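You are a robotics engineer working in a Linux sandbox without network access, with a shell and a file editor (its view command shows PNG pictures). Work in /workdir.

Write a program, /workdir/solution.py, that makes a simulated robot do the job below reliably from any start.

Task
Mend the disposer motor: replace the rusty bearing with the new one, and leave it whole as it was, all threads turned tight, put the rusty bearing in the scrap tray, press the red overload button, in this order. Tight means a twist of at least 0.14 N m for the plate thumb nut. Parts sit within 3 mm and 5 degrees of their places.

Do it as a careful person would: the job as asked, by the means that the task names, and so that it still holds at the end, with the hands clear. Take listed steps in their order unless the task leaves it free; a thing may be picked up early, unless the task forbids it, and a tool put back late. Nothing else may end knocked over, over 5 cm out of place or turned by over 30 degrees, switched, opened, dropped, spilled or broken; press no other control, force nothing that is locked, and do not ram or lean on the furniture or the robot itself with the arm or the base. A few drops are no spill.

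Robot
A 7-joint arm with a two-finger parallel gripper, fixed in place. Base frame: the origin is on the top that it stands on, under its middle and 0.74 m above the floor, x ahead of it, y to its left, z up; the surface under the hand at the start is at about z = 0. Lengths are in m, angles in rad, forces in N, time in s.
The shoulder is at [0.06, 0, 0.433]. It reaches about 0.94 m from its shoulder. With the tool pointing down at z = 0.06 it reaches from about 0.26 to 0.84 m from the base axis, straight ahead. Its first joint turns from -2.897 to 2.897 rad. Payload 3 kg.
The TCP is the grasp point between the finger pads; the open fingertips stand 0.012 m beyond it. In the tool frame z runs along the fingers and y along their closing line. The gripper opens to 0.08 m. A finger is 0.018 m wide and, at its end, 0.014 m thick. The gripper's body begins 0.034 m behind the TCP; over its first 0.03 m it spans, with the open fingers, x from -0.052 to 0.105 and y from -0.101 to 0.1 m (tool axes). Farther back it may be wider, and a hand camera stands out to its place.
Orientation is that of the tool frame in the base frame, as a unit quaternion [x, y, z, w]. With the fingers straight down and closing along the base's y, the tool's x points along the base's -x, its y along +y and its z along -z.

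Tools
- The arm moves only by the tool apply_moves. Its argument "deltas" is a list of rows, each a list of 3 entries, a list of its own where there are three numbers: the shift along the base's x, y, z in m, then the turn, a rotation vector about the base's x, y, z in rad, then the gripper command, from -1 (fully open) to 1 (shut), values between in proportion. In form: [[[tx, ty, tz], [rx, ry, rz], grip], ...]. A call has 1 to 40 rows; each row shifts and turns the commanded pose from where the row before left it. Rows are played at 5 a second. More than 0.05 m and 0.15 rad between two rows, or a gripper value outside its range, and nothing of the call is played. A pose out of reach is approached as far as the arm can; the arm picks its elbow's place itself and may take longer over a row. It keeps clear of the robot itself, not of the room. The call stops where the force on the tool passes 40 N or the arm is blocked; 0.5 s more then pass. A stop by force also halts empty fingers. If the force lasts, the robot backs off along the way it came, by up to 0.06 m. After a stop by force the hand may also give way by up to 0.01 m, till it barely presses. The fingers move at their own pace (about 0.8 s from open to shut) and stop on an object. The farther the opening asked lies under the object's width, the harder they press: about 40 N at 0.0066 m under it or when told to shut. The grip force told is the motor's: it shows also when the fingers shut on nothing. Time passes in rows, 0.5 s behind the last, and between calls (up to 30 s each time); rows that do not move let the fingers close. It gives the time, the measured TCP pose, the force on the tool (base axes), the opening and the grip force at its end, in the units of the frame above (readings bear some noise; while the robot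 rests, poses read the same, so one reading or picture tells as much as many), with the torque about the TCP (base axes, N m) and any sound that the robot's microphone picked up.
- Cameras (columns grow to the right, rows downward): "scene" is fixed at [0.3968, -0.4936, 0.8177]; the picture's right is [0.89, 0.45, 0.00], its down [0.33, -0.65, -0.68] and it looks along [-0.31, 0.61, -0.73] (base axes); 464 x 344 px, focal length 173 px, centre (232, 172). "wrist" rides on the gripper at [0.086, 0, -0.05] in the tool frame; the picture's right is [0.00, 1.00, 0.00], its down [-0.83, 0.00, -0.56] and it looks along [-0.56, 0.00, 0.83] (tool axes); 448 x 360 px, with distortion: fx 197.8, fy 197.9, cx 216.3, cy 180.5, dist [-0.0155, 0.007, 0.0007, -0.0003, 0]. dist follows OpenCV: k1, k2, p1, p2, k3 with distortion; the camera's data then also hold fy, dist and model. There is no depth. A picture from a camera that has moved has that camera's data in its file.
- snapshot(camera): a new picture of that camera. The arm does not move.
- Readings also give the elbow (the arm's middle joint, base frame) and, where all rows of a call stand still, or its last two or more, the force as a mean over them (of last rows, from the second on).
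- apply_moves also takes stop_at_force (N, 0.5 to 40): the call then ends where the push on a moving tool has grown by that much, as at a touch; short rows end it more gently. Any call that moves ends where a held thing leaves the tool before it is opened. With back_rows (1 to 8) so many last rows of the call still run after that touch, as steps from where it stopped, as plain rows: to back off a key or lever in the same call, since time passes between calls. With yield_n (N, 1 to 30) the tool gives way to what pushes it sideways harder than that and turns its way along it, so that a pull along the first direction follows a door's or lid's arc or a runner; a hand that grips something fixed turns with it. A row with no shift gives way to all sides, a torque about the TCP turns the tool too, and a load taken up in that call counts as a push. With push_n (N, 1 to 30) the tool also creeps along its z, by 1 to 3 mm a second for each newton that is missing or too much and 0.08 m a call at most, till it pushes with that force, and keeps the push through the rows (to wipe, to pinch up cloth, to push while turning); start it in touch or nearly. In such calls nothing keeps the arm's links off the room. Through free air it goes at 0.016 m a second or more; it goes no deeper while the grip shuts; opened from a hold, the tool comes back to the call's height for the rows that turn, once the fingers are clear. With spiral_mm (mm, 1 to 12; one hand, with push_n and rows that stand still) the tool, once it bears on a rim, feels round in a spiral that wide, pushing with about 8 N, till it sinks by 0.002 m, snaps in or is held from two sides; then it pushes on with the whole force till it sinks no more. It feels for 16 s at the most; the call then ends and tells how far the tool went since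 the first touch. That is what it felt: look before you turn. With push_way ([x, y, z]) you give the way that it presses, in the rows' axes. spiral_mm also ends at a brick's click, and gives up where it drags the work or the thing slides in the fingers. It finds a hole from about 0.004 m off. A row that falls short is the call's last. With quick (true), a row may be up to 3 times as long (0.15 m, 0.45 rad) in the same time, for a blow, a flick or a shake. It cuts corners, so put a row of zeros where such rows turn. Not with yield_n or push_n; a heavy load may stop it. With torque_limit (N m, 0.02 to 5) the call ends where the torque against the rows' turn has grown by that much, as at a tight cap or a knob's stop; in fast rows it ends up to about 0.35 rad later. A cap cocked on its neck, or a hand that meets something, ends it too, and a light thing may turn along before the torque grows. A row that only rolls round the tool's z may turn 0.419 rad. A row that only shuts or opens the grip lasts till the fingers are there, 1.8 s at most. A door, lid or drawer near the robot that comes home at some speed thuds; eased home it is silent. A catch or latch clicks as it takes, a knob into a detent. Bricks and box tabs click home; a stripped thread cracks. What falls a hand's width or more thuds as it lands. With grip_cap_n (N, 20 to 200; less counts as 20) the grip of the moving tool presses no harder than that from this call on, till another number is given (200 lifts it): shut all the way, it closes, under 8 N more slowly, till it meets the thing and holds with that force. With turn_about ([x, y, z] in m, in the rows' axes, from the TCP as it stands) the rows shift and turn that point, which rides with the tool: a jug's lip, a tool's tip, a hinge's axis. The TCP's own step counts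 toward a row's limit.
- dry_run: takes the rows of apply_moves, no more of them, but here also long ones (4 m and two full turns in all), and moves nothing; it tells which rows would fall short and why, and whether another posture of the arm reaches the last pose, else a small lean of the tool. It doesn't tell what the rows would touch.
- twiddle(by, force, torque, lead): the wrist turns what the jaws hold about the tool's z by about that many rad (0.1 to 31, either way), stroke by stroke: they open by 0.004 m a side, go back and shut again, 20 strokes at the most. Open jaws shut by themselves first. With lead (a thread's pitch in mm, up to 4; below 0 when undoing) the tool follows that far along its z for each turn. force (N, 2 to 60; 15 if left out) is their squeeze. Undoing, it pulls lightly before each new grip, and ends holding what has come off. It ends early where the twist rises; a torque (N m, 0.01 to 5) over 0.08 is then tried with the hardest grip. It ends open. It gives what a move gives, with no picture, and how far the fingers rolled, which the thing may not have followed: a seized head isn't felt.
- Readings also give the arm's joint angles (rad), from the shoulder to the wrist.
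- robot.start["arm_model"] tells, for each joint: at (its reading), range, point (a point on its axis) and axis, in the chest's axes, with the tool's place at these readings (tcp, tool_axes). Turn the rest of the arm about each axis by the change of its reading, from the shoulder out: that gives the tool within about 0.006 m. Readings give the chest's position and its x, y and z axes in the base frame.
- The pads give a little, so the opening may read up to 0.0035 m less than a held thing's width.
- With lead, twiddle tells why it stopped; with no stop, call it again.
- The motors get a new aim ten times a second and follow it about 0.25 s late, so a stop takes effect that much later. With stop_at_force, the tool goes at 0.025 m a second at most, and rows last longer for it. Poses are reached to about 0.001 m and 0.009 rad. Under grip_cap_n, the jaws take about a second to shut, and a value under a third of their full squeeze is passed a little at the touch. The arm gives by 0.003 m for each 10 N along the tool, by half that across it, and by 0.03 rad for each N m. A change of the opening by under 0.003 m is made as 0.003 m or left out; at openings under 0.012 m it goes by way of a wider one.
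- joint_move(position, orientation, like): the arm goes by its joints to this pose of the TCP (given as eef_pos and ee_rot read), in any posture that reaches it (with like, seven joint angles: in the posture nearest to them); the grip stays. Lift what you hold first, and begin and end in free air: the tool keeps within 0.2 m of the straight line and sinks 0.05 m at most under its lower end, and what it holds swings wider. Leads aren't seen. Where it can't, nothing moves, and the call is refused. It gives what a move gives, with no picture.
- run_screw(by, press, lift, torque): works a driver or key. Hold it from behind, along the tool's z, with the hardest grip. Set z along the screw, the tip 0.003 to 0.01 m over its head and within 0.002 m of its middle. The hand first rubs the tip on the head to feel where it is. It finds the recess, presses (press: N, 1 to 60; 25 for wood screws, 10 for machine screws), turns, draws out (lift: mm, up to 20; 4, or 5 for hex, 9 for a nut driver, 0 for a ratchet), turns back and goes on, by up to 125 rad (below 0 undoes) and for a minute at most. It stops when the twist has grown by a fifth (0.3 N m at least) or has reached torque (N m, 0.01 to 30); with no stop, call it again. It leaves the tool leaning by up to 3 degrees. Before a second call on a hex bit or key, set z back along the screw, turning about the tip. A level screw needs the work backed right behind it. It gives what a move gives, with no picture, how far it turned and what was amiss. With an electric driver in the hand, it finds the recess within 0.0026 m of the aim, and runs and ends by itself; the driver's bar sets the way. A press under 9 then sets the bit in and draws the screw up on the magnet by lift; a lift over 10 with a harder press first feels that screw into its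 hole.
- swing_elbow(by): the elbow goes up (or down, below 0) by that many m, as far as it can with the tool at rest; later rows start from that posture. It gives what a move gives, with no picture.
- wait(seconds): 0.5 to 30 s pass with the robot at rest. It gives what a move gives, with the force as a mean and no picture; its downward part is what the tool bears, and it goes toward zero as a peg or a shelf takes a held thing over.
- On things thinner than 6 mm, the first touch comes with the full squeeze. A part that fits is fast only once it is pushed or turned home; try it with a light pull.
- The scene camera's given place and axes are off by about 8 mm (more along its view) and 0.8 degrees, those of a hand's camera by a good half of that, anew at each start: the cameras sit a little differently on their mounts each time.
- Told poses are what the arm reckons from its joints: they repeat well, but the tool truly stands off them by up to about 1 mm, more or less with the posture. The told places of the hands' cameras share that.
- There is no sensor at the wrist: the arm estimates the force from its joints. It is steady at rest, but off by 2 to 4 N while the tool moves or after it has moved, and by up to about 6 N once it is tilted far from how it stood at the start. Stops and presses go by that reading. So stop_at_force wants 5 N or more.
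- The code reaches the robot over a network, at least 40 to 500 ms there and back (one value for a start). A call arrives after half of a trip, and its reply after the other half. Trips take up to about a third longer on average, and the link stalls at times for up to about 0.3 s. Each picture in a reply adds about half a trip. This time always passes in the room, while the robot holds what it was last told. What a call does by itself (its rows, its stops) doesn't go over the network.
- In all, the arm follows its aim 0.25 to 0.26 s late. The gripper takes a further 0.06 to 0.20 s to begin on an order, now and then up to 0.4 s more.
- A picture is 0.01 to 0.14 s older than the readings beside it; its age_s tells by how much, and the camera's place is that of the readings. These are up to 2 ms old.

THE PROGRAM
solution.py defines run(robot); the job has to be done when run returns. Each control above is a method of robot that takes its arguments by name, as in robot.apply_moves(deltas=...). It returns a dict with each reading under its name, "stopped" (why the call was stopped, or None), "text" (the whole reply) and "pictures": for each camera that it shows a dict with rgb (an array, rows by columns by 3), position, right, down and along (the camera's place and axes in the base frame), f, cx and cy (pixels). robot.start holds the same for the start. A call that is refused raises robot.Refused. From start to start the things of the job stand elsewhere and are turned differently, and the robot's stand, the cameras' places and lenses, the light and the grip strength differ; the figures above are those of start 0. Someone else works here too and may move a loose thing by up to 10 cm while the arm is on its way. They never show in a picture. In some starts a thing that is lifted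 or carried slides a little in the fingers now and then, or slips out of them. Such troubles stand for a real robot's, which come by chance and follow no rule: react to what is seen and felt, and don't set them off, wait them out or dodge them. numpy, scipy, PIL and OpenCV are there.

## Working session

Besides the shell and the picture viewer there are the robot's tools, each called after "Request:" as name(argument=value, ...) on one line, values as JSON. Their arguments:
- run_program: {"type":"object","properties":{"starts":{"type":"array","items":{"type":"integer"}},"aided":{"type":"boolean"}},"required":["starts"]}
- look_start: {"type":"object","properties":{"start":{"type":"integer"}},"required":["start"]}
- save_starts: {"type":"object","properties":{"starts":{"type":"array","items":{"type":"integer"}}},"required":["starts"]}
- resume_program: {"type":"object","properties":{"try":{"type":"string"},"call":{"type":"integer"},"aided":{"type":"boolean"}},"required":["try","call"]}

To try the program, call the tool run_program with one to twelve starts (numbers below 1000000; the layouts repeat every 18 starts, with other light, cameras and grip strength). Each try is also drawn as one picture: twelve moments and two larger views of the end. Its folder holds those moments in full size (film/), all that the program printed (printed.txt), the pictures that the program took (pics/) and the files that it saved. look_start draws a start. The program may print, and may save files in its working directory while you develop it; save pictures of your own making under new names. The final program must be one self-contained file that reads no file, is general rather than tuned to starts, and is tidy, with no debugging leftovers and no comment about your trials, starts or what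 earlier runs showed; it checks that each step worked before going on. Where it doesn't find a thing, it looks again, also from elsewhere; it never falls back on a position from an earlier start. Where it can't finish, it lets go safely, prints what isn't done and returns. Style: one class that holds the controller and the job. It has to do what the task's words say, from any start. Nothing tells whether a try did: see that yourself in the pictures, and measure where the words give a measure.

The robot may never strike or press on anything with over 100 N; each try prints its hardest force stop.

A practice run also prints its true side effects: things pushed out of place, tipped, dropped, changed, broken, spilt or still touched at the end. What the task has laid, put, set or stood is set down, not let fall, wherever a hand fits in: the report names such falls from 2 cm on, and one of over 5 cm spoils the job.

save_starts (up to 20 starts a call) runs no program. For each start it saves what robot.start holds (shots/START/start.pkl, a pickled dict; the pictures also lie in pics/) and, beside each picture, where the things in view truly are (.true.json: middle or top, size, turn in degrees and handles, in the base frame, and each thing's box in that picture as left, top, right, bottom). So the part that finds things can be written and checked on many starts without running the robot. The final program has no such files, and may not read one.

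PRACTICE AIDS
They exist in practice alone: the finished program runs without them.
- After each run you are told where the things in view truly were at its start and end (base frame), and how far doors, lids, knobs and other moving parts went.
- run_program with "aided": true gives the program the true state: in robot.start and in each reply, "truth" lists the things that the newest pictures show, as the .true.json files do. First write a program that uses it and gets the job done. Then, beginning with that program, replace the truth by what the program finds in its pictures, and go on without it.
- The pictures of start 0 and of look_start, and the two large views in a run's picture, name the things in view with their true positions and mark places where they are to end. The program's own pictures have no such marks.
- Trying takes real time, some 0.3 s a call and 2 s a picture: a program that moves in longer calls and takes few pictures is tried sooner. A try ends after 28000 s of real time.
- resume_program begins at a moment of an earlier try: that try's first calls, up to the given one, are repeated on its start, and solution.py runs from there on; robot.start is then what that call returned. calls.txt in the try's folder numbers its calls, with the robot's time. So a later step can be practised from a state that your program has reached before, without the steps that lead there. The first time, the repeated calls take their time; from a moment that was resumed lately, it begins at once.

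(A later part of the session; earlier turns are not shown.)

```bash
cd /workdir && cat src/30_find.py src/35_lost.py
```

```text
    # ------------------------------------------------------------------ finding things

    def plan_view(self, view, centre, half, z, cell):
        """The pixels of a level square grid round the centre, and the grid's points."""
        ticks = np.arange(-int(half / cell), int(half / cell) + 1) * cell
        x, y = np.meshgrid(centre[0] + ticks, centre[1] + ticks)
        points = np.stack([x, y, np.full_like(x, z)], -1)
        return self.project(view, points).astype(np.float32), points

    def round_places(self, view, shape, centre, radius, floor, count):
        """The places where the shape's top circles fit the picture's edges best."""
        circles = [c for c in shape["circles"] if c[:2] == (0, 0)]
        z = circles[0][2]
        radii = [c[3] for c in circles if abs(c[2] - z) < 0.0015]
        origin = self.camera(view)[0]
        cell = max(radius / 170, 0.8 * (origin[2] - floor - z) / view["focal"][0], max(radii) / 40)
        pixels, points = self.plan_view(view, centre, radius + max(radii), floor + z, cell)
        lab = cv2.GaussianBlur(self.sample(view["lab"], pixels), (0, 0), 0.8)
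        gy, gx = np.gradient(lab, axis=(0, 1))
        norm = self.in_sight(view, pixels) / ((gx * gx + gy * gy).sum(-1) + 1.5 ** 2)
        ticks = np.arange(-int(max(radii) / cell) - 3, int(max(radii) / cell) + 4)
        x, y = np.meshgrid(ticks, ticks)
        ring = sum(np.exp(-0.5 * (np.hypot(x, y) - r / cell) ** 2) for r in radii)
        angle = 2 * np.arctan2(y, x)
        score = sum(cv2.filter2D((field * norm).astype(np.float32), -1, ring * wave / ring.sum(),
                                 borderType=cv2.BORDER_CONSTANT)
                    for field, wave in (((gx * gx - gy * gy).sum(-1), np.cos(angle)),
                                        (2 * (gx * gy).sum(-1), np.sin(angle))))
        if not shape.get("keyed"):
            spot = shape["spots"][0]
            band = np.exp(-0.5 * (np.hypot(x, y) - spot[3] / cell) ** 2)
            tint = self.sample(self.tint(view, spot[4]), pixels)
            score *= 0.5 + cv2.filter2D(tint, -1, band / band.sum())
        score[np.linalg.norm(points[..., :2] - centre[:2], axis=-1) > radius] = 0
        peaks = np.argwhere((score == cv2.dilate(score, np.ones((9, 9)))) & (score > 0.04))
        peaks = sorted(peaks, key=lambda p: -score[tuple(p)])[:count]
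        return [points[tuple(p)][:2] for p in peaks]

    def colour_match(self, view, shape, poses):
        """How well the shape's coloured spots are matched at each pose."""
        x, y, z, radius, colour = shape["spots"][0]
        angle = np.linspace(0, 2 * np.pi, 24, endpoint=False)
        ring = np.column_stack([x + radius * np.cos(angle), y + radius * np.sin(angle), z + 0 * angle])
        pixels = self.project(view, [self.placed(pose, ring) for pose in poses])
        return self.sample(self.tint(view, colour), pixels).mean(1)

    def evenness(self, view, shape, pose):
        """How much of the colour on a round part's top depends on nothing but the distance from its axis."""
        *_, z, radius = shape["circles"][0]
        angle = np.linspace(0, 2 * np.pi, 24, endpoint=False)
        radii = np.linspace(0.1, 1.0, 12)[:, None] * radius
        points = np.stack([radii * np.cos(angle), radii * np.sin(angle), z + 0 * radii * angle], -1)
        lab = self.sample(view["lab"], self.project(view, self.placed(pose, points)))
        return float(lab.mean(1).var(0).sum() / (lab.reshape(-1, 3).var(0).sum() + 1.0))

    def behind_motor(self, view, points):
        """Which of the points on the bench the motor hides from the camera."""
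        origin = self.camera(view)[0]
        hidden = False
        for z in np.linspace(0, MOTOR_HEIGHT, 10):
            ray = points[..., :2] + (origin[:2] - points[..., :2]) * z / origin[2]
            hidden = hidden | (np.linalg.norm(ray - self.motor[:2], axis=-1) < MOTOR_RADIUS + 0.01)
        return hidden & (points[..., 2] < 0.1) & (origin[2] > MOTOR_HEIGHT)

    def best_turn(self, view, shape, pose):
        """The pose turned so that the shape's off-centre marks lie on the picture's."""
        points, tangents = self.outline(dict(shape, circles=[c for c in shape["circles"] if c[:2] != (0, 0)]))
        poses = [np.r_[pose[:3], yaw, 0, 0] for yaw in np.arange(-np.pi, np.pi, 0.035)]
        pixels = self.project(view, [self.placed(p, points) for p in poses])
        along = self.project(view, [self.placed(p, points + 1e-4 * tangents) for p in poses]) - pixels
        normals = along[..., ::-1] * (1, -1) / (np.linalg.norm(along, axis=-1, keepdims=True) + 1e-12)
        edge = (np.tanh(self.contrast(view, pixels, normals, 1.5) / 3) * self.in_sight(view, pixels)).mean(1)
        return poses[int(np.argmax(edge + 0.3 * self.colour_match(view, shape, poses)))]

    def sightings(self, view, shape, centre, radius, floor=0.0, count=4):
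        """Poses of the shape near the centre in a view, each with its quality, the best first."""
        keyed = shape.get("keyed", False)
        rough = 0.003 if self.calibrated and view["gap"] is not None else 0.012
        found = []
        for place in self.round_places(view, shape, centre, radius, floor, count):
            pose = np.r_[place, floor, 0, 0, 0]
            if keyed:
                pose = self.best_turn(view, shape, pose)
                pose = self.snap(view, shape, pose, (rough, rough, rough), rough / 3)
            pose, _, share = self.fit([view], shape, pose, [0.004, 0.004, rough, 0.05 * keyed, 0, 0])
            match = self.colour_match(view, shape, [pose])[0]
            shown = self.in_sight(view, self.project(view, self.placed(pose, self.outline(shape)[0]))).mean()
            if share > 0.35 and match > 0.25 and shown > 0.55 and (keyed or not self.behind_motor(view, pose[:3])):
                evenness = 1.0 if keyed else self.evenness(view, shape, pose)
                found.append((share * min(1.0, match + 0.6) * min(1.0, evenness + 0.35), pose))
        return sorted(found, key=lambda item: -item[0])

    def agreed_sighting(self, views, name, centre, radius):
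        """The summed quality and the pose of the sighting on the bench that the views agree on best."""
        seen = [(quality, pose) for view in views
                for quality, pose in self.sightings(view, PARTS[name], centre, radius, count=10)
                if all(np.linalg.norm((pose[:3] - place)[:2]) > 0.012 for _, place in self.known_parts())]
        votes = [(sum(quality for quality, other in seen if np.linalg.norm((other - pose)[:2]) < 0.007), pose)
                 for _, pose in sorted(seen, key=lambda sighting: -sighting[0])]
        return max(votes, key=lambda vote: vote[0], default=(0, np.zeros(6)))

    def motor_shape(self):
        """The motor with the parts that are on it now."""
        shape = {key: list(value) if isinstance(value, list) else value for key, value in HOUSING.items()}
        shape["boxes"] = list(HOUSING["boxes"])
        if "plate" not in self.fitted:
            shape["circles"] += OPEN_TOP
            return shape
        for seat in ("plate", "near stud", "far stud"):
            if seat in self.fitted:
                part, (x, _, z) = PARTS[self.fitted[seat]], SEATS[seat]
                shape["circles"] += [(c[0] + x, c[1], c[2] + z, c[3]) for c in part["circles"]]
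                shape["boxes"] += [(*b[:4], b[4] + z) for b in part.get("boxes", ())]
                shape["solids"] += [(s[0] + x, s[1], s[2] + z, s[3] + z, s[4]) for s in part["solids"]]
        return shape

    def seat(self, name):
        return self.placed(self.motor, SEATS[name])

    def find_motor(self):
        """Finds the motor in the first pictures, else by looking all round, and goes over it."""
        pictures = self.robot.start["pictures"]

        def views():
            yield self.develop(pictures["wrist"], self.state["finger_gap"])
            yield self.develop(pictures["scene"], None)
            for height, lean in ((0.4, 0.0), (0.36, 0.3)):
                self.go(self.at_height(height))
                for turn in (0.0, 1.5, 3.0, -1.5):
                    if self.glide(np.r_[self.aim[:3], self.polar(self.aim)[1] + turn, lean]):
                        yield self.look()

        shape = self.motor_shape()
        for view in views():
            for _, pose in self.sightings(view, shape, SHOULDER, 0.72, count=6)[:2]:
                if self.polar(pose)[0] < 0.3:
                    continue
                self.motor = pose
                self.go(self.at_height(min(self.aim[2], 0.4)))
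                above = self.look_down(pose[:2] - 0.04 * self.heading(self.polar(pose)[1]))
                seen = self.sightings(above, shape, pose, 0.15)
                if seen and seen[0][0] > 0.5:
                    self.motor = seen[0][1] * (1, 1, 0, 1, 0, 0)
                    self.mount[2] += seen[0][1][2]
                    return above
        raise RuntimeError("the motor was not found")

    def calibrate(self):
        """Finds how the hand camera truly sits, from views of the motor with the hand turned and shifted."""
        shape = self.motor_shape()
        marks, rough_mount = self.outline(shape)[0][::10], self.mount
        for _ in range(3):
            angle = self.polar(self.motor)[1]
            views, pixels = [], []
            for turn, side, z in ((-1.4, 0.045, 0.25), (-0.3, -0.045, 0.23), (0.8, 0.0, 0.215),
                                  (1.9, 0.045, 0.23), (3.0, -0.045, 0.25)):
                place = self.motor[:2] + side * self.heading(angle + np.pi / 2)
                self.travel([*place, z, angle + turn, 0])
                view = self.look()
                seen = self.sightings(view, shape, self.motor, 0.13, count=2)
                if seen:
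                    pose = self.fit([view], shape, seen[0][1], [0.005, 0.005, 0.005, 0.03, 0.02, 0.02])[0]
                    views.append(view)
                    pixels.append(self.project(view, self.placed(pose, marks)))
                    self.motor = pose * (1, 1, 0, 1, 0, 0)
            if len(views) < 4:
                continue

            def misses(values):
                points = self.placed(np.r_[values[:2], 0, values[2], 0, 0], marks)
                return np.concatenate([(self.project(view, points, values[3:]) - seen).ravel()
                                       for view, seen in zip(views, pixels)] + [values[3:] / 0.005])

            guess = least_squares(misses, np.r_[self.motor[[0, 1, 3]], np.zeros(6)], loss="cauchy", x_scale=0.01).x
            self.mount = guess[3:]
            pose, self.mount, share = self.fit(
                views, shape, np.r_[guess[:2], 0, guess[2], 0, 0], [0.005, 0.005, 0, 0.03, 0.002, 0.002],
                mount_slack=np.repeat([0.005, 0.01], 3))
            if share > 0.55:
                self.motor, self.calibrated = pose * (1, 1, 0, 1, 0, 0), True
                return
            self.mount = rough_mount
        raise RuntimeError("the hand camera could not be calibrated on the motor")

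    def check_motor(self, view, keep=False):
        """Measures the motor's place again; tells whether it still stands where it stood."""
        shape = self.motor_shape()
        pose, _, share = self.fit([view], shape, self.motor, [0.002, 0.002, 0.0005, 0.01, 0, 0], (4, 2.5, 1.5, 1.5))
        if share > 0.45:
            if not keep or np.linalg.norm((pose - self.motor)[:2]) > 0.0025:
                self.motor = pose * (1, 1, 0, 1, 0, 0)
            return True
        for height in (None, 0.33, 0.4):
            if height:
                view = self.look_down(self.motor, height)
            seen = self.sightings(view, shape, self.motor, 0.2)
            if seen and seen[0][0] > 0.4:
                self.motor = seen[0][1] * (1, 1, 0, 1, 0, 0)
                return False
        raise RuntimeError("the motor is not where it stood and was not found again")

    def find_tray(self, view, centre, radius):
        """The middle and the rim of the red scrap tray in a view, or None."""
        cell = 0.002
        pixels, points = self.plan_view(view, centre, radius + 0.09, SCRAP_RIM - 0.004, cell)
        red = (self.sample(self.tint(view, "red"), pixels) > 0.5) & self.in_sight(view, pixels)
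        red = cv2.morphologyEx(red.astype(np.uint8), cv2.MORPH_OPEN, np.ones((3, 3)))
        for contour in cv2.findContours(red, cv2.RETR_EXTERNAL, cv2.CHAIN_APPROX_SIMPLE)[0]:
            box = cv2.minAreaRect(contour)
            if cv2.contourArea(contour) * cell ** 2 > 0.007 and 0.09 < min(box[1]) * cell <= max(box[1]) * cell < 0.16:
                corners = points[0, 0, :2] + cv2.boxPoints(box) * cell
                return {"middle": corners.mean(0),
                        "rim": np.linspace(corners, np.roll(corners, 1, 0), 20).reshape(-1, 2)}
        return None

    def map_bench(self, views):
        """Maps how far each place on the bench is from its edge and from the things on it."""
        cell = 0.004
        plain, covered, slopes = 0, 0, []
        for view in views:
            pixels, points = self.plan_view(view, self.motor, 0.56, 0.0, cell)
            origin = self.camera(view)[0]
            seen = self.in_sight(view, pixels) & (np.linalg.norm(points - origin, axis=-1) < 0.75)
            seen &= ~self.behind_motor(view, points)
            lab = self.sample(view["lab"], pixels)
            odd = (np.hypot(lab[..., 1], lab[..., 2]) > 9) | (lab[..., 0] < 0.45 * np.median(lab[seen][:, 0]))
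            gy, gx = np.gradient(cv2.GaussianBlur(lab[..., 0], (0, 0), 1.0))
            even = cv2.erode((seen & ~odd).astype(np.uint8), np.ones((9, 9))) > 0
            slopes.append(np.column_stack([points[even][:, :2], gx[even], gy[even]]))
            plain = plain | (seen & ~odd)
            covered = covered | (seen & odd)
        points = points[..., :2]
        covered = cv2.morphologyEx(covered.astype(np.uint8), cv2.MORPH_OPEN, np.ones((2, 2)))
        on_bench = [self.motor[:2]] + [item["pose"][:2] for item in self.lying]
        on_bench += [self.tray["middle"]] if self.tray else []
        inside = np.full(covered.shape, np.inf)
        for normal, offset in self.bench_edges(np.vstack(slopes), np.array(on_bench + [np.zeros(2)])):
            inside = np.minimum(inside, offset - points @ normal)
        unknown = cv2.morphologyEx(covered, cv2.MORPH_OPEN, np.ones((4, 4))) * (inside > 0)
        for place, size in zip(on_bench, (0.16, 0.11, 0.11)):
            unknown[np.linalg.norm(points - place, axis=-1) < size] = 0
        covered = cv2.morphologyEx(covered, cv2.MORPH_CLOSE, cv2.getStructuringElement(cv2.MORPH_ELLIPSE, (17, 17)))
        room, elbow_room = (cv2.distanceTransform(free.astype(np.uint8), cv2.DIST_L2, 5) * cell
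                            for free in ((plain > 0) & (covered == 0), unknown == 0))
        kept = np.s_[::2, ::2]
        self.bench = {"points": points[kept].reshape(-1, 2), "room": room[kept].ravel(),
                      "elbow room": elbow_room[kept].ravel(), "inside": inside[kept].ravel()}

    @staticmethod
    def bench_edges(slopes, on_bench):
        """Long, sharp, straight lines that leave the given places well on one side."""
        best = []
        for angle in np.radians(np.arange(0, 360, 0.5)):
            normal = np.array([np.cos(angle), np.sin(angle)])
            least = (on_bench @ normal).max() + 0.1
            bins = np.round((slopes[:, :2] @ normal - least) / 0.004).astype(int) + 6
            kept = (bins >= 0) & (bins < 130)
            total = np.bincount(bins[kept], np.tanh(slopes[kept, 2:] @ normal / 0.8), 130)
            score = np.abs(total[4:-4] - (total[:-8] + total[8:]) / 2)
            best.append((score.max(), normal, least + (score.argmax() - 2) * 0.004))
        edges = []
        for score, normal, offset in sorted(best, key=lambda line: -line[0]):
            if score > 100 and all(normal @ other < 0.7 for other, _ in edges):
                edges.append((normal, offset))
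        return edges

    def free_spots(self, name):
        """Places on the bench for a part, the best first: near the motor, in easy reach, clear of everything."""
        points = self.bench["points"]
        half = MOTOR_RADIUS if name == "plate" else 0.025
        reach = np.linalg.norm(points - SHOULDER, axis=1)
        away = np.linalg.norm(points - self.motor[:2], axis=1)
        sideways = np.abs((points - self.motor[:2]) @ self.heading(self.polar(self.motor)[1] + np.pi / 2))
        room = np.minimum(self.bench["room"], self.bench["inside"] - 0.005) - half
        cost = (np.abs(away - 0.215) + 0.3 * np.abs(reach - 0.5) + 3 * np.maximum(0.34 - reach, 0)
                - 0.7 * np.minimum(self.bench["inside"] - half, 0.07)
                - np.minimum(self.bench["elbow room"], 0.2) - 2 * np.minimum(sideways, 0.14))
        taken = [(item["pose"][:2], item["name"]) for item in self.lying]
        if name != "plate":
            if self.fitted.get("plate") and "new bearing" not in self.fitted.values():
                taken += [(spot, "plate") for spot in self.free_spots("plate")[:1]]
            cost += sum(0.4 * np.linalg.norm(points - place, axis=1) for place, other in taken if other == "plate")
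        for place, other in taken:
            size = MOTOR_RADIUS if other == "plate" else 0.025
            room = np.minimum(room, np.linalg.norm(points - place, axis=1) - size - half)
        usable = (room > 0.006) & (reach > 0.3) & (reach < 0.72) & (away > 0.19) & (self.bench["elbow room"] > 0.11)
        spots = []
        for spot in points[usable][np.argsort((cost - 3 * np.minimum(room, 0.02))[usable])]:
            if len(spots) < 6 and all(np.linalg.norm(spot - other) > 0.04 for other in spots):
                yaws = self.wrist_yaws(spot, np.arange(0, 6.28, 0.4))
                if any(self.clearance(np.r_[spot, PARTS[name]["grasp"], yaw, 0]) > 0.02 for yaw in yaws):
                    spots.append(spot)
        return spots

    def survey(self):
        """Finds the motor, the scrap tray, the new bearing and room to lay parts down."""
        views = [self.find_motor()]
        outward = self.heading(self.polar(self.motor)[1])
        views.append(self.look_down(self.motor[:2] + 0.14 * outward))
        views.append(self.look_down(self.motor[:2] - 0.24 * outward))
        self.calibrate()
        for view in views:
            self.tray = self.find_tray(view, self.motor, 0.5) or self.tray
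        self.lying = []
        spare = self.note_lying("new bearing", np.r_[self.motor[:2] - 0.24 * outward, 0, 0, 0, 0], lost=True)
        quality, pose = self.agreed_sighting(views, "new bearing", self.motor, 0.42)
        if quality > 0.5:
            spare["pose"] = pose
        else:
            self.search(spare)
        spare["pose"][2], spare["lost"] = TRAY_FLOOR, False
        self.map_bench(views)
        if not self.free_spots("plate"):
            raise RuntimeError("there is no room on the bench for the plate")

    # ------------------------------------------------------------------ parts that lie askew

    @staticmethod
    def unit(vectors):
        return vectors / (np.linalg.norm(vectors, axis=-1, keepdims=True) + 1e-9)

    def evidence(self, view, colour, blur):
        """Per pixel: the direction of the edge there as a doubled angle, its strength, and the colour's match."""
        gy, gx = np.gradient(view["lab"], axis=(0, 1))
        energy = (gx * gx + gy * gy).sum(-1) + 2.0 ** 2
        layers = [(gx * gx - gy * gy).sum(-1) / energy, 2 * (gx * gy).sum(-1) / energy, self.tint(view, colour)]
        sight = self.in_sight(view, np.moveaxis(np.indices(energy.shape)[::-1], 0, -1))
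        return cv2.GaussianBlur(np.dstack(layers).astype(np.float32) * sight[..., None], (0, 0), blur)

    def ring_scores(self, view, evidence, shape, centres, axes, count):
        """How well a ring with each of these centres and axes explains the view's edges and colours."""
        half = shape["height"] / 2
        rings = np.array([c[2:] for c in shape["circles"] if c[:2] == (0, 0)]) - (half, 0)
        angle = (np.arange(count) + 0.5) * 2 * np.pi / count
        around = np.column_stack([np.cos(angle), np.sin(angle), 0 * angle])
        points, tangents = [], []
        for z, radius in rings:
            covered = any(abs(r - radius) < 0.001 and above > z + 0.004 for above, r in rings)
            shown = around[: count // 2 if covered else count]
            points += [radius * shown + (0, 0, z)]
            tangents += [np.cross((0, 0, radius), shown) * 2 * np.pi / count]
            if covered:
                points += [np.array([(side * radius, 0, z + k * half / 2) for side in (-1, 1) for k in (1, 3)])]
                tangents += [np.tile((0, 0, half), (4, 1))]
        points, tangents = np.vstack(points), np.vstack(tangents)
        sight = self.unit(self.camera(view)[0] - centres)
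        up = axes * np.sign((axes * sight).sum(1, keepdims=True))
        across = self.unit(np.cross(sight, up))
        frames = np.stack([across, np.cross(up, across), up], 1)
        pixels = self.project(view, centres[:, None] + points @ frames)
        along = self.project(view, centres[:, None] + (points + tangents) @ frames) - pixels
        found = self.sample(evidence, pixels)
        u, v = along[..., 0], along[..., 1]
        length = np.hypot(u, v) + 1e-6
        way = np.stack([v * v - u * u, -2 * u * v], -1) / length[..., None] ** 2
        match = (way * found[..., :2]).sum(-1)
        if shape.get("keyed"):
            edge = 1.15 * match.mean(1)
        else:
            lengthwise = (way * self.unit((way * length[..., None]).sum(1, keepdims=True))).sum(-1)
            sides, ends = ((match * weight).sum(1) / weight.sum(1)
                           for weight in (length * (1 + lengthwise), length * (1 - lengthwise)))
            edge = np.sqrt(np.maximum(sides, 0) * np.maximum(ends, 0))
        *_, z, radius, colour = shape["spots"][-1]
        spot = radius * around + (0, 0, z - half)
        wall = rings[0, 1] * around[1: count // 2 - 1]
        face, wall = (self.sample(evidence, self.project(view, centres[:, None] + p @ frames))[..., 2].mean(1)
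                      for p in (spot, wall))
        facing = (up * sight).sum(1)
        wall = {"blue": 0.5, "steel": face}.get(colour, wall)
        return edge * (0.3 + 0.7 * (facing * face + (1 - facing) * wall))

    def relief(self, points, margin):
        """The height of the known things under the points; a margin widens what stands up."""
        local = (points[..., :2] - self.motor[:2]) @ self.turn(self.motor)[:2, :2]
        heights = BOARD_TOP * (np.abs(local) < np.add(HOUSING["boxes"][0][1:4:2], margin)).all(-1)
        rings = [(*self.placed(self.motor, (x, y, 0))[:2], *rest) for x, y, *rest in RELIEF]
        rings += [(*place[:2], -1, c[3], place[2] + c[2]) for name, place in self.known_parts()
                  for c in PARTS[name]["circles"] if c[:2] == (0, 0)]
        for x, y, inner, outer, top in rings:
            radius = np.hypot(points[..., 0] - x, points[..., 1] - y)
            heights = np.maximum(heights, top * ((radius > inner - margin) & (radius < outer + margin)))
        return heights

    def known_parts(self):
        return ([(name, self.seat(seat)) for seat, name in self.fitted.items()]
                + [(item["name"], item["pose"][:3]) for item in self.lying if not item["lost"]])

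    def resting(self, shape, places, axes, margin):
        """How high the centre of a part with this axis lies when it is lowered onto each place."""
        radius, half = shape["circles"][0][3], shape["height"] / 2
        around = self.heading(np.arange(12) * np.pi / 6).T
        top = shape["circles"][0][2] - half
        points = np.vstack([np.column_stack([r * around, np.full(12, z)])
                            for r, z in ((radius, -half), (0.65 * radius, -half), (radius, top))])
        up = axes * np.where(axes[:, 2:] < 0, -1, 1)
        across = self.unit(np.cross(up, (1e-4, 0, 1)))
        offsets = points @ np.stack([across, np.cross(up, across), up], 1)
        under = self.relief(places[:, None, :2] + offsets[..., :2], margin)
        if shape.get("keyed"):
            under[under > 0.1] = np.maximum(under[under > 0.1], SEATS["plate"][2])
        return (under - offsets[..., 2]).max(1)

    def propped(self):
        """Centres and axes of the plate as it stands on its edge and leans on the motor."""
        azimuth, tilt, floor = (grid.ravel() for grid in np.meshgrid(
            np.arange(0, 2 * np.pi, 0.035), np.arange(0.6, 1.56, 0.04), (0, BOARD_TOP)))
        out = np.minimum((SEATS["plate"][2] - floor) / np.tan(tilt), 2 * MOTOR_RADIUS * np.cos(tilt))
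        out += MOTOR_RADIUS * (1 - np.cos(tilt))
        axes = np.column_stack([(np.sin(tilt) * self.heading(azimuth)).T, np.cos(tilt)])
        middles = np.column_stack([self.motor[:2] + (out * self.heading(azimuth)).T,
                                   floor + MOTOR_RADIUS * np.sin(tilt)])
        return middles + PARTS["plate"]["height"] / 2 * axes, axes

    def guesses(self, views, layers, shape, place, radius):
        """Centres and axes with which a part may have come to rest round the place."""
        ticks = np.arange(-radius, radius, 0.004)
        places = np.stack(np.meshgrid(ticks, ticks), -1).reshape(-1, 2)
        places = place + places[np.linalg.norm(places, axis=1) < radius]
        upright = np.tile((0.0, 0.0, 1.0), (len(places), 1))
        centres = np.column_stack([places, self.resting(shape, places, upright, -0.0025)])
        promise = 0
        for view, layer in zip(views, layers):
            if shape.get("keyed"):
                promise += self.ring_scores(view, cv2.GaussianBlur(layer, (0, 0), 2), shape, centres, upright, 24)
            else:
                promise += self.sample(cv2.GaussianBlur(layer[..., 2], (0, 0), 6), self.project(view, centres))
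        tilts = (0, 0.13, 0.3, 0.7) if shape.get("keyed") else (0, 0.5, 1.0, 1.5)
        axes = [np.r_[np.sin(tilt) * self.heading(2 * np.pi * k / count), np.cos(tilt)]
                for tilt, count in zip(tilts, (1, 7, 12, 13)) for k in range(count)]
        places = places[np.argsort(-promise)[:700]]
        places, axes = np.repeat(places, len(axes), 0), np.tile(axes, (len(places), 1))
        low, high = (self.resting(shape, places, axes, margin) for margin in (-0.0025, 0.0015))
        levels = [(low + k * 0.007, low > -1) for k in range(3)] + [(high, high > low + 0.018)]
        poses = [(np.column_stack([places, z])[kept], axes[kept]) for z, kept in levels]
        return [np.vstack(values) for values in zip(*poses, *[self.propped()] * shape.get("keyed", 0))]

    def locate(self, views, item, place, radius):
        """The score, centre and axis of the pose round the place that fits the part best in all views."""
        shape = PARTS[item["name"]]
        doubts = [(spot, 0.0) for name, spot in self.known_parts()
                  if "plate" not in (name, item["name"]) and name != self.fitted.get("bearing")]
        doubts += [(spot, MISS_TRUST) for spot, _ in item["misses"]]

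        def scores(layers, centres, axes, count):
            blocks = [slice(k, k + 4000) for k in range(0, len(centres), 4000)]
            seen = np.array([self.in_sight(view, self.project(view, centres)) & ~self.behind_motor(view, centres)
                             for view in views])
            score = [np.concatenate([self.ring_scores(view, layer, shape, centres[b], axes[b], count) for b in blocks])
                     for view, layer in zip(views, layers)]
            score = (seen * score).sum(0) / np.maximum(seen.sum(0), 2.1)
            for spot, trust in doubts:
                score[np.linalg.norm((centres - spot)[:, :2], axis=1) < 0.012] *= trust
            return score

        def likely(centres, axes):
            low, high = (self.resting(shape, centres, axes, margin) for margin in (-0.0025, 0.0015))
            sunk, afloat = low - centres[:, 2], centres[:, 2] - high
            return 1 - 60 * np.maximum(sunk - 0.002, 0) - 25 * np.maximum(afloat - 0.002, 0)

        coarse, fine = ([self.evidence(view, shape["spots"][-1][4], blur) for view in views] for blur in (1.3, 0.6))
        centres, axes = self.guesses(views, coarse, shape, place, radius)
        count = 24 if shape.get("keyed") else 12
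        best = np.argsort(-scores(coarse, centres, axes, count))[:150]
        centres, axes = centres[best], axes[best]
        chance, tilting = np.random.default_rng(0), 0.0024 / shape["circles"][0][3]
        for spread, kept in ((1.0, 100), (0.7, 60), (0.5, 40), (0.35, 20), (0.25, 10), (0.15, 1)):
            noise = spread * chance.normal(size=(2, len(centres), 40, 3)) * (np.arange(40) > 0)[:, None]
            tried = centres[:, None] + 0.0015 * noise[0], self.unit(axes[:, None] + tilting * noise[1])
            flat = [values.reshape(-1, 3) for values in tried]
            score = (scores(coarse if spread > 0.6 else fine, *flat, 2 * count) * likely(*flat)).reshape(-1, 40)
            best = np.argsort(-score.max(1))[:kept]
            centres, axes = (values[best, score[best].argmax(1)] for values in tried)
        return score.max(), centres[0], axes[0] * np.sign(axes[0, 2])
```

```bash
cd /workdir && cat src/40_hold.py src/45_rescue.py
```

```text
    # ------------------------------------------------------------------ taking up and setting down

    def note_lying(self, name, pose, lost=False):
        """Remembers a part that lies loose, and with it the places and yaws at which the hand has missed it."""
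        self.lying.append({"name": name, "pose": pose, "lost": lost, "misses": []})
        return self.lying[-1]

    @staticmethod
    def missed_yaws(item):
        return [yaw for spot, yaw in item["misses"] if np.linalg.norm((spot - item["pose"][:3])[:2]) < 0.012]

    def try_for(self, item, taking, *arguments):
        """Tries to take a lying part; after a miss the part counts as lost."""
        try:
            taking(item, *arguments)
        except RuntimeError:
            item["misses"].append((item["pose"][:3] + (0, 0, PARTS[item["name"]]["height"] / 2), self.aim[3]))
            item["lost"] = True
            raise

    def note_hold(self, name, pose):
        """Remembers how the part at this pose sits in the hand."""
        tool = self.tool.as_matrix()
        self.held, self.hold = name, (tool.T @ (pose[:3] - self.tcp), tool.T @ self.turn(pose))
        self.askew = None

    def held_pose(self):
        tool = self.tool.as_matrix()
        axes = tool @ self.hold[1]
        tilt = np.cross((0, 0, 1), axes[:, 2])
        tilt *= np.arccos(np.clip(axes[2, 2], -1, 1)) / (np.linalg.norm(tilt) + 1e-9)
        level = Rotation.from_rotvec(-tilt).as_matrix() @ axes
        return np.r_[self.tcp + tool @ self.hold[0], np.arctan2(level[1, 0], level[0, 0]), tilt[:2]]

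    def check_hold(self, view):
        """Measures how the part sits in the fingers now; tells whether it could be made out."""
        shape, pose = PARTS[self.held], self.held_pose()
        yaw = 0.03 * shape.get("keyed", False)
        fitted, _, share = self.fit([view], shape, pose, [0.001, 0.001, 0.0002, yaw, 0.005, 0.005], held=True)
        if share < 0.5:
            pose = self.snap(view, shape, pose, (0.008, 0, 0.008), 0.001, held=True)
            slid, _, better = self.fit([view], shape, pose, [0.002, 0.001, 0.002, 3 * yaw, 0.03, 0.2], held=True)
            if better > share + 0.08:
                fitted, share = slid, better
        if share > 0.35:
            self.note_hold(self.held, fitted)
        return share > 0.35

    def carrying(self, place, yaw):
        """The stance that holds the part level at the place."""
        offset, axes = self.hold
        lean = np.arctan2(axes[0, 2], -axes[2, 2])
        lean *= abs(lean) > 0.04
        return np.r_[place - self.attitude(yaw, lean).apply(offset), yaw, lean]

    def grasping(self, name, pose, yaw, lean=0.0):
        """The stance that takes a part by its sides with the fingertips just over its underside."""
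        turn = self.attitude(yaw, lean)
        lowest = turn.apply([-np.sign(lean) * FINGER_HALF_WIDTH, 0, FINGERTIP])
        on_axis = turn.apply([-np.clip(lean / 0.75, -1, 1) * FINGER_HALF_WIDTH, 0, FINGERTIP])
        return np.r_[pose[:2] - on_axis[:2], pose[2] + PARTS[name]["grasp"] - FINGERTIP - lowest[2], yaw, lean]

    def roomiest(self, name, stances, item=None):
        """A few unlike ones of the stances, with room for the hand and for the fingers round the part."""
        ring = np.array([self.heading(angle) for angle in np.linspace(0, 2 * np.pi, 80)])
        board = self.outline(HOUSING)[0]
        things = [self.placed(self.motor, board)[:, :2]] + ([self.tray["rim"]] if self.tray else [])
        things += [other["pose"][:2] + PARTS[other["name"]]["circles"][0][3] * ring
                   for other in self.lying if other is not item]
        things = np.vstack(things)
        fingers = (FINGER_HALF_WIDTH, (PARTS[name]["width"] + SPARE_GAP) / 2 + FINGER_THICKNESS)
        rated = []
        for stance in stances:
            offsets = (things - stance[:2]) @ np.column_stack([self.heading(stance[3] + k) for k in (0, np.pi / 2)])
            finger_room = np.linalg.norm(np.maximum(np.abs(offsets) - fingers, 0), axis=1).min()
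            room = self.clearance(stance)
            if room > MARGIN and finger_room > 0:
                turning = abs(stance[3] - self.polar(stance)[1] - np.mean(WRIST_TURN))
                rated.append((min(room, 0.03) + 2 * min(finger_room, 0.008) - 0.002 * turning, stance))
        chosen = []
        for _, stance in sorted(rated, key=lambda pair: -pair[0]):
            if all(abs(stance[3] - other[3]) > 0.35 for other in chosen):
                chosen.append(stance)
        return chosen[:4]

    def grasps(self, item):
        """Stances to take a lying part, the upright ones first."""
        name, pose = item["name"], item["pose"]
        yaws = self.wrist_yaws(pose)
        if name == "plate":
            turns = [t for t in np.arange(4) * np.pi / 2 if self.wrist_yaws(self.motor, [self.motor[3] + t])]
            yaws = self.wrist_yaws(pose, pose[3] + np.array(turns))
        for lean in LEANS:
            stances = [self.grasping(name, pose, yaw, lean) for yaw in yaws]
            yield from self.roomiest(name, [s for s in stances if not self.stand_hides(s, pose[:3])], item)

    def stand_hides(self, stance, point):
        """Whether the robot's stand is in the camera's line to the point, from a little over the stance."""
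        eye = stance[:3] + self.attitude(*stance[3:]).apply(CAMERA) + (0, 0, 0.025)
        line = np.linspace(point, eye, 30)
        return ((line > STAND[0] - 0.005) & (line < STAND[1] + (0.005, 0.005, 0))).all(1).any()

    def pick(self, name):
        self.try_for(next(item for item in self.lying if item["name"] == name), self.take_up)

    def take_up(self, item):
        """Takes up a part that lies flat."""
        name = item["name"]
        self.jaws(PARTS[name]["width"] + SPARE_GAP)
        for _ in range(3):
            stance = self.go_down(self.grasps(item), 0.1 if name == "plate" else 0.065)
            view = self.look()
            seen = self.sightings(view, PARTS[name], item["pose"], 0.025, item["pose"][2])
            if not seen:
                break
            moved = seen[0][1] - item["pose"]
            item["pose"] = seen[0][1]
            item["pose"][2] = TRAY_FLOOR * (item["pose"][2] > TRAY_FLOOR / 2)
            turned = ((moved[3] + np.pi) % (2 * np.pi) - np.pi) * (name == "plate")
            if np.linalg.norm(moved[:2]) < 0.008 and abs(turned) < 0.15:
                self.close_on(item, view, stance[3] + turned, stance[4])
            self.rise()
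            if self.held:
                return
        raise RuntimeError(f"the {name} is not seen where it lay")

    def close_on(self, item, view, yaw, lean):
        """Goes down round a part that the view shows, checks its place again and grips it."""
        name, shape = item["name"], PARTS[item["name"]]
        keyed = shape.get("keyed", False)
        pose = self.fit([view], shape, item["pose"], [0.003, 0.003, 0.001, 0.03 * keyed, 0, 0])[0]
        stance = self.grasping(name, pose, yaw, lean)
        self.go(stance + (0, 0, 0.025, 0, 0))
        views = [view, self.look()]
        pose, _, share = self.fit(views, shape, pose, [0.002, 0.002, 0.002, 0.03 * keyed, 0, 0])
        if share < 0.5:
            raise RuntimeError(f"the {name} does not lie flat")
        item["pose"] = pose
        stance = self.grasping(name, pose, yaw, lean)
        self.go(stance + (0, 0, 0.02, 0, 0))
        if self.touch(stance[2], 8) and self.tcp[2] > stance[2] + 0.003:
            raise RuntimeError(f"the fingers did not get down round the {name}")
        self.settle()
        self.jaws(0)
        if not self.gripping(name):
            raise RuntimeError(f"the {name} was not gripped")
        self.lying = [other for other in self.lying if other is not item]
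        self.note_hold(name, pose)
        self.check_hold(self.look())

    def set_down(self, places):
        """Sets the held part down at the first of the places that the arm can get to."""
        name = self.held
        stance = self.go_down((stance for place in places for stance in self.roomiest(
            name, [self.carrying(place, yaw) for yaw in self.wrist_yaws(place)])), 0.04)
        place = stance[:3] + self.attitude(*stance[3:]).apply(self.hold[0])
        self.check_hold(self.look())
        stance = self.carrying(place, stance[3])
        self.go(stance + (0, 0, 0.02, 0, 0))
        if not self.touch(stance[2] - 0.008) or self.held_pose()[2] > place[2] + 0.006:
            self.bench["room"] = np.minimum(self.bench["room"],
                                            np.linalg.norm(self.bench["points"] - place[:2], axis=1))
            raise RuntimeError(f"the place for the {name} was not free")
        pose = self.held_pose()
        self.jaws(PARTS[name]["width"] + SPARE_GAP)
        self.note_lying(name, np.r_[pose[:2], place[2], pose[3], 0, 0])
        self.rise()

    def lay_aside(self):
        self.set_down(np.r_[spot, 0.0] for spot in self.free_spots(self.held))

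    # ------------------------------------------------------------------ getting a lost part back

    def look_for(self, item, place, height):
        """The score, centre and axis of the likeliest pose of a part in three views from over the place."""
        angle = self.polar(self.motor)[1]
        views = [self.look_down(place + 0.05 * self.heading(angle + k * np.pi / 1.5), height) for k in (1, 0, 2)]
        votes, pose = self.agreed_sighting(views, item["name"], place, 0.25)
        votes *= MISS_TRUST ** len(self.missed_yaws(dict(item, pose=pose))) * (self.relief(pose, 0.012) == 0)
        flat = (0.3 * votes, np.r_[pose[:2], PARTS[item["name"]]["height"] / 2], np.array([0.0, 0.0, 1.0]))
        if flat[0] >= SURE:
            return flat
        return max(flat, self.locate(views, item, place, 0.17), key=lambda result: result[0])

    def search(self, item):
        """Looks for a part on the motor and all round it, nearest to where it was first; returns centre and axis."""
        last, middle = item["pose"][:2], self.motor[:2]
        bearing = np.arctan2(*(last - middle)[::-1])
        places = [middle] + [middle + 0.19 * self.heading(bearing + k * np.pi / 3) for k in range(6)]
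        places += [last] * int(np.linalg.norm(last - middle) > 0.24)
        self.jaws(0.08)
        found = []
        for place in sorted(places, key=lambda place: np.linalg.norm(place - last)):
            found.append(self.look_for(item, place, TRANSIT if place is middle else 0.25))
            if found[-1][0] >= SURE:
                break
        else:
            likeliest = sorted(found, key=lambda result: -result[0])[:2]
            found += [self.look_for(item, centre[:2], TRANSIT) for _, centre, _ in likeliest]
        score, centre, axis = max(found, key=lambda result: result[0])
        if score < 0.6 * SURE:
            raise RuntimeError(f"the {item['name']} was not found")
        item["pose"] = np.r_[centre[:2], centre[2] - PARTS[item["name"]]["height"] / 2, 0, 0, 0]
        return centre, axis

    def fingertip_heights(self, places, frame, span, gap, over_motor):
        """How low the fingertips get at each place, as they close from the gap to the span."""
        across = np.linspace(span / 2, gap / 2 + FINGER_THICKNESS, 7)
        swept = np.stack(np.meshgrid(np.linspace(-1, 1, 7) * FINGER_HALF_WIDTH, np.r_[across, -across]), -1)
        points = places[:, None] + swept.reshape(-1, 2) @ frame
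        past_wall = over_motor & (np.linalg.norm(points - self.motor[:2], axis=-1) > MOTOR_RADIUS)
        return np.maximum(self.relief(points, 0.0005), past_wall * SEATS["plate"][2]).max(1) + 0.0005

    def rescue_grips(self, item, centre, axis):
        """Ways to get the fingers round a part that lies askew: their merit, fingertip place, yaw and gap."""
        radius, half = PARTS[item["name"]]["width"] / 2, PARTS[item["name"]]["height"] / 2
        palm = np.stack(np.meshgrid(np.linspace(-0.022, 0.022, 12), np.linspace(-0.1, 0.1, 51)), -1).reshape(-1, 2)
        shifts = np.linspace(-1, 1, 19) * (FINGER_HALF_WIDTH + 0.25 * radius)
        outward = np.arctan2(*(centre - self.motor[:3])[1::-1])
        over_motor = centre[2] > 0.1
        for yaw in self.wrist_yaws(centre, outward + np.arange(64) * np.pi / 32):
            frame = np.array([self.heading(yaw), self.heading(yaw + np.pi / 2)])
            facing = abs(frame[1] @ axis[:2])
            span = 2 * (radius * np.sqrt(1 - facing ** 2) + half * facing)
            highest = centre[2] + (0.6 * radius if facing > 0.9 else half * axis[2] * (facing < 0.4))
            doubt = (0.012 * facing * np.sqrt(1 - facing ** 2) + 0.001 * facing
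                     + 0.004 * sum(abs(np.sin(yaw - other)) < 0.4 for other in self.missed_yaws(item)))
            places = centre[:2] + shifts[:, None] * frame[0]
            lowest = np.full(len(places), centre[2] - 0.006)
            if over_motor:
                lowest = np.maximum(lowest, self.relief(places[:, None] + palm @ frame, 0).max(1) - PALM_HEIGHT)
            for spare in (0.004, 0.006, 0.009, SPARE_GAP):
                tips = np.maximum(lowest, self.fingertip_heights(places, frame, span, span + spare, over_motor))
                merits = (np.minimum(highest - tips, 0.006) + 2 * np.minimum(highest - tips, 0)
                          + 0.2 * spare - 35 * shifts ** 2 - doubt)
                best = merits.argmax()
                tip = max(lowest[best], tips[best] - 0.005 * over_motor)
                yield merits[best], np.r_[places[best], tip], yaw, span + spare

    def plate_ways(self, centre, axis):
        """Ways to the boss of the plate as it leans on something, the roomiest first."""
        plate = PARTS["plate"]
        tilt, azimuth = np.arccos(axis[2]), np.arctan2(axis[1], axis[0])
        grip = centre + (plate["grasp"] - plate["height"] / 2 + 0.001) * axis
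        stances = [np.r_[grip, self.easy_yaw(centre, [azimuth + turn]), lean]
                   for turn, lean in ((0, tilt), (np.pi, -tilt))]
        return [(stance + np.r_[0.055 * axis, 0, 0], stance, plate["width"] + SPARE_GAP)
                for stance in sorted(stances, key=lambda stance: -self.clearance(stance, 0))
                if self.clearance(stance, 0) > -0.003]

    def rescue_ways(self, item, centre, axis):
        """The best few unlike ways to a part that lies askew: where to start, where to grip, and the gap."""
        if item["name"] == "plate" and axis[2] < np.cos(0.3):
            return self.plate_ways(centre, axis)
        over_motor = centre[2] > 0.1
        grips = list(self.rescue_grips(item, centre, axis))
        leans = (0.0,) if over_motor else LEANS + STEEP_LEANS
        lift = (0, 0, PARTS[item["name"]]["grasp"] - FINGERTIP)
        ways = []
        for (merit, tip, yaw, gap), lean in sorted(((grip, lean) for grip in grips for lean in leans),
                                                   key=lambda pair: 0.003 * abs(pair[1]) - pair[0][0]):
            if merit < -0.03 or len(ways) > 11:
                break
            if all(abs(yaw - way[1][3]) > 0.25 or lean != way[1][4] for way in ways):
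                stance = self.grasping(item["name"], tip - lift, yaw, lean)
                start = stance - np.r_[self.attitude(yaw, lean).apply([0, 0, 0.045]), 0, 0]
                start[2] = max(start[2], (TRANSIT - 0.01) * over_motor)
                if over_motor or self.clearance(stance, 0) > 0.003 and self.clearance(start) > MARGIN:
                    ways.append((start, stance, gap))
        return ways

    def rescue(self, item, centre, axis):
        """Takes up a part that lies askew or in a tight place."""
        ways = self.rescue_ways(item, centre, axis)
        self.jaws(PARTS[item["name"]]["width"] + SPARE_GAP)
        reached = self.go_down([way[0] for way in ways], 0, stop_at_force=15)
        start, stance, gap = next(way for way in ways if way[0] is reached)
        self.jaws(gap)
        self.settle()
        self.glide(stance, step=0.003, stop_at_force=8)
        self.jaws(0)
        width = self.state["finger_gap"]
        if width < 0.007 or not self.glide(start, step=0.004, stop_at_force=15):
            self.jaws(min(gap, width + 0.02))
            self.go(start)
            raise RuntimeError(f"the {item['name']} could not be lifted")
        self.lying = [other for other in self.lying if other is not item]
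        self.held, self.askew = item["name"], self.tool.inv().apply(axis)
        self.rise()

    def lay_flat(self):
        """Lets a rescued part down onto the bench, leaning so that it comes to lie on its face."""
        name = self.held
        lean = max(np.linspace(-0.4, 0.7, 12),
                   key=lambda lean: abs(self.attitude(0, lean).apply(self.askew)[2]) - 0.01 * abs(lean))
        height = 0.03 + PARTS[name]["circles"][0][3] * np.hypot(*self.attitude(0, lean).apply(self.askew)[:2])
        self.glide(np.r_[self.aim[:4], lean])
        self.go_down((stance for spot in self.free_spots(name) for stance in self.roomiest(
            name, [np.r_[spot, height, yaw, lean] for yaw in self.wrist_yaws(spot)])), 0.01)
        self.touch(0.0)
        self.jaws(self.state["finger_gap"] + SPARE_GAP)
        self.note_lying(name, np.r_[self.tcp, 0, 0, 0], lost=True)
        self.rise()

    def lies_free(self, item):
        """Whether a part lies on the bench, clear of the motor and the other parts, and was not missed there."""
        place, radius = item["pose"][:3], PARTS[item["name"]]["circles"][0][3]
        crowded = any(np.linalg.norm((other - place)[:2]) < radius + PARTS[name]["circles"][0][3] + 0.004
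                      for name, other in self.known_parts())
        return (place[2] < 0.009 and np.linalg.norm((self.motor[:3] - place)[:2]) > 0.15 + 0.4 * radius
                and not crowded and not self.missed_yaws(item))

    def recover(self):
        """Brings the hand up, and sees to it that a lost part lies flat on the bench at a known place."""
        if self.gap == 0 and not self.held:
            self.jaws(self.state["finger_gap"] + SPARE_GAP)
        self.rise()
        self.straighten()
        for _ in range(5):
            if self.held and self.askew is not None:
                self.lay_flat()
            item = next((item for item in self.lying[::-1] if item["lost"]), None)
            if not item:
                return
            if self.held:
                self.lay_aside()
            centre, axis = self.search(item)
            if axis[2] > np.cos(0.35) and self.lies_free(item):
                item["pose"][2], item["lost"] = 0.0, False
                continue
            if 0.1 < centre[2] < SEATS["bearing"][2] and axis[2] > np.cos(0.6):
                self.take_off("bearing")
            self.try_for(item, self.rescue, centre, axis)
        raise RuntimeError("a part does not come to lie flat")
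```

```bash
cd /workdir && ls runs | tail -30; cat lg.sh ev.sh t33.py; python3 - <<'E'
import pickle
s=pickle.load(open('shots/0/start.pkl','rb'))
import pprint
pprint.pprint(s['arm_model'])
E
```

```text
026_start15
026_start3
026_start4
026_start5
026_start7
026_start8
027_start0
027_start1
027_start10
027_start11
027_start14
027_start2
027_start3
027_start4
027_start5
027_start6
027_start7
027_start8
028_start1
028_start10
028_start12
028_start13
028_start15
028_start16
028_start17
028_start3
028_start5
028_start7
028_start8
028_start9
#!/bin/bash
# lg.sh run [n last lines] [width]
awk '/Traceback/{exit} {print}' /workdir/runs/$1/log.txt | sed -e 's/apply //' -e "s/'stop_at_force'/saf/" -e 's/the force on the tool changed by as much as was asked.*/TOUCH/' -e "s/ 0.0000 0.0000/ 0 0/g" -e "s/('disposer motor'/(mot/; s/('otor end plate'/(pl/; s/('late thumb nut'/(nut/g; s/('verload button'[^)]*)//; s/('jam scrap'[^)]*)//" | tail -${2:-40} | cut -c1-${3:-220}
#!/bin/bash
# ev.sh run : the recovery events
grep -E "R drop|< locate|< agreed|> rescue|!! (take_off|put_on|rescue|search|scrap|press|survey|lay_flat)|> lay_flat|> doubt|Traceback|Error:|passed its limit" /workdir/runs/$1/log.txt | grep -v "slipped out" | grep -v "agreed_sighting (0," | sed -E -e 's/^ *//' -e 's/> rescue.*/RESC/' -e 's/.*passed its limit at ([0-9]+).*/FORCE\1/' -e 's/< agreed_sighting \(([0-9.]{1,4}).*/A\1/' -e 's/< locate \(([0-9.]{4})[0-9]*,\[([-0-9.]+) ([-0-9.]+) ([-0-9.]{5})[0-9]*\],\[[-0-9.]+ [-0-9.]+ ([0-9.]{4})[0-9]*\]\)/L\1,z\4,a\5/' -e 's/RuntimeError//' -e 's/> lay_flat/LAY/' -e 's/R drop/\n  drop/' | tr '\n' ' ' | sed 's/   drop/\n drop/g' | cut -c1-${2:-400}; echo
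import re,sys,numpy as np
def elbow(j):
    from scipy.spatial.transform import Rotation as R
    r=R.from_euler('ZYZ',j[:3]); return r.apply([0.0825,0,0.316])+[0.06,0,0.433]
def rows(run):
    step=''
    for l in open(f'/workdir/runs/{run}/log.txt'):
        m=re.match(r' *> (\w+)(.{0,22})',l)
        if m: step=m.group(1)+m.group(2)[:14]*(m.group(1) in('put_on','take_off'))
        m=re.search(r'#(\d+) (\w+).* p=\[([^]]*)\].* j=\[([^]]*)\]',l)
        if m:
            p=np.array(m.group(3).split(),float); j=np.array(m.group(4).split(','),float); e=elbow(j)
            a=np.arctan2(p[1],p[0]-.06); side=(e[:2]-[.06,0])@[-np.sin(a),np.cos(a)]
            yield int(m.group(1)),m.group(2),step,p,j,e,side
if __name__=='__main__':
    last=None
    for n,k,step,p,j,e,side in rows(sys.argv[1]):
        if last is None or abs(side-last)>.035 or k=='swing':
            print(n,k,step,p.round(2),j.tolist(),'elbow',e.round(2),'side %.2f'%side); last=side
{'at': [0.69743, -0.34715, 0.04259, 2.28533, 0.01536, 1.20428, 0.73409],
 'axis': [[0.0, 0.0, 1.0],
          [-0.6423, 0.7665, 0.0],
          [-0.2608, -0.2186, 0.9403],
          [-0.6723, 0.7401, -0.0145],
          [0.6943, 0.6237, -0.3593],
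          [-0.6683, 0.7439, -0.0001],
          [-0.0007, -0.0008, -1.0]],
 'point': [[0.06, 0.0, 0.0],
           [0.06, 0.0, 0.0],
           [-0.0224, -0.0691, 0.2972],
           [0.0347, -0.0166, 0.3252],
           [0.3225, 0.2436, 0.2643],
           [0.3225, 0.2436, 0.2643],
           [0.3879, 0.3024, 0.1572]],
 'range': [[-2.86234, 2.86234],
           [-1.72788, 1.72788],
           [-2.86234, 2.86234],
           [0.10472, 3.03687],
           [-2.86234, 2.86234],
           [-0.57596, 3.12414],
           [-3.64774, 2.07694]],
 'slides': [False, False, False, False, False, False, False],
 'tcp': [0.3878, 0.3023, 0.0572],
 'tool_axes': [[-1.0, 0.0022, 0.0007],
               [0.0022, 1.0, -0.0008],
               [-0.0007, -0.0008, -1.0]]}
```

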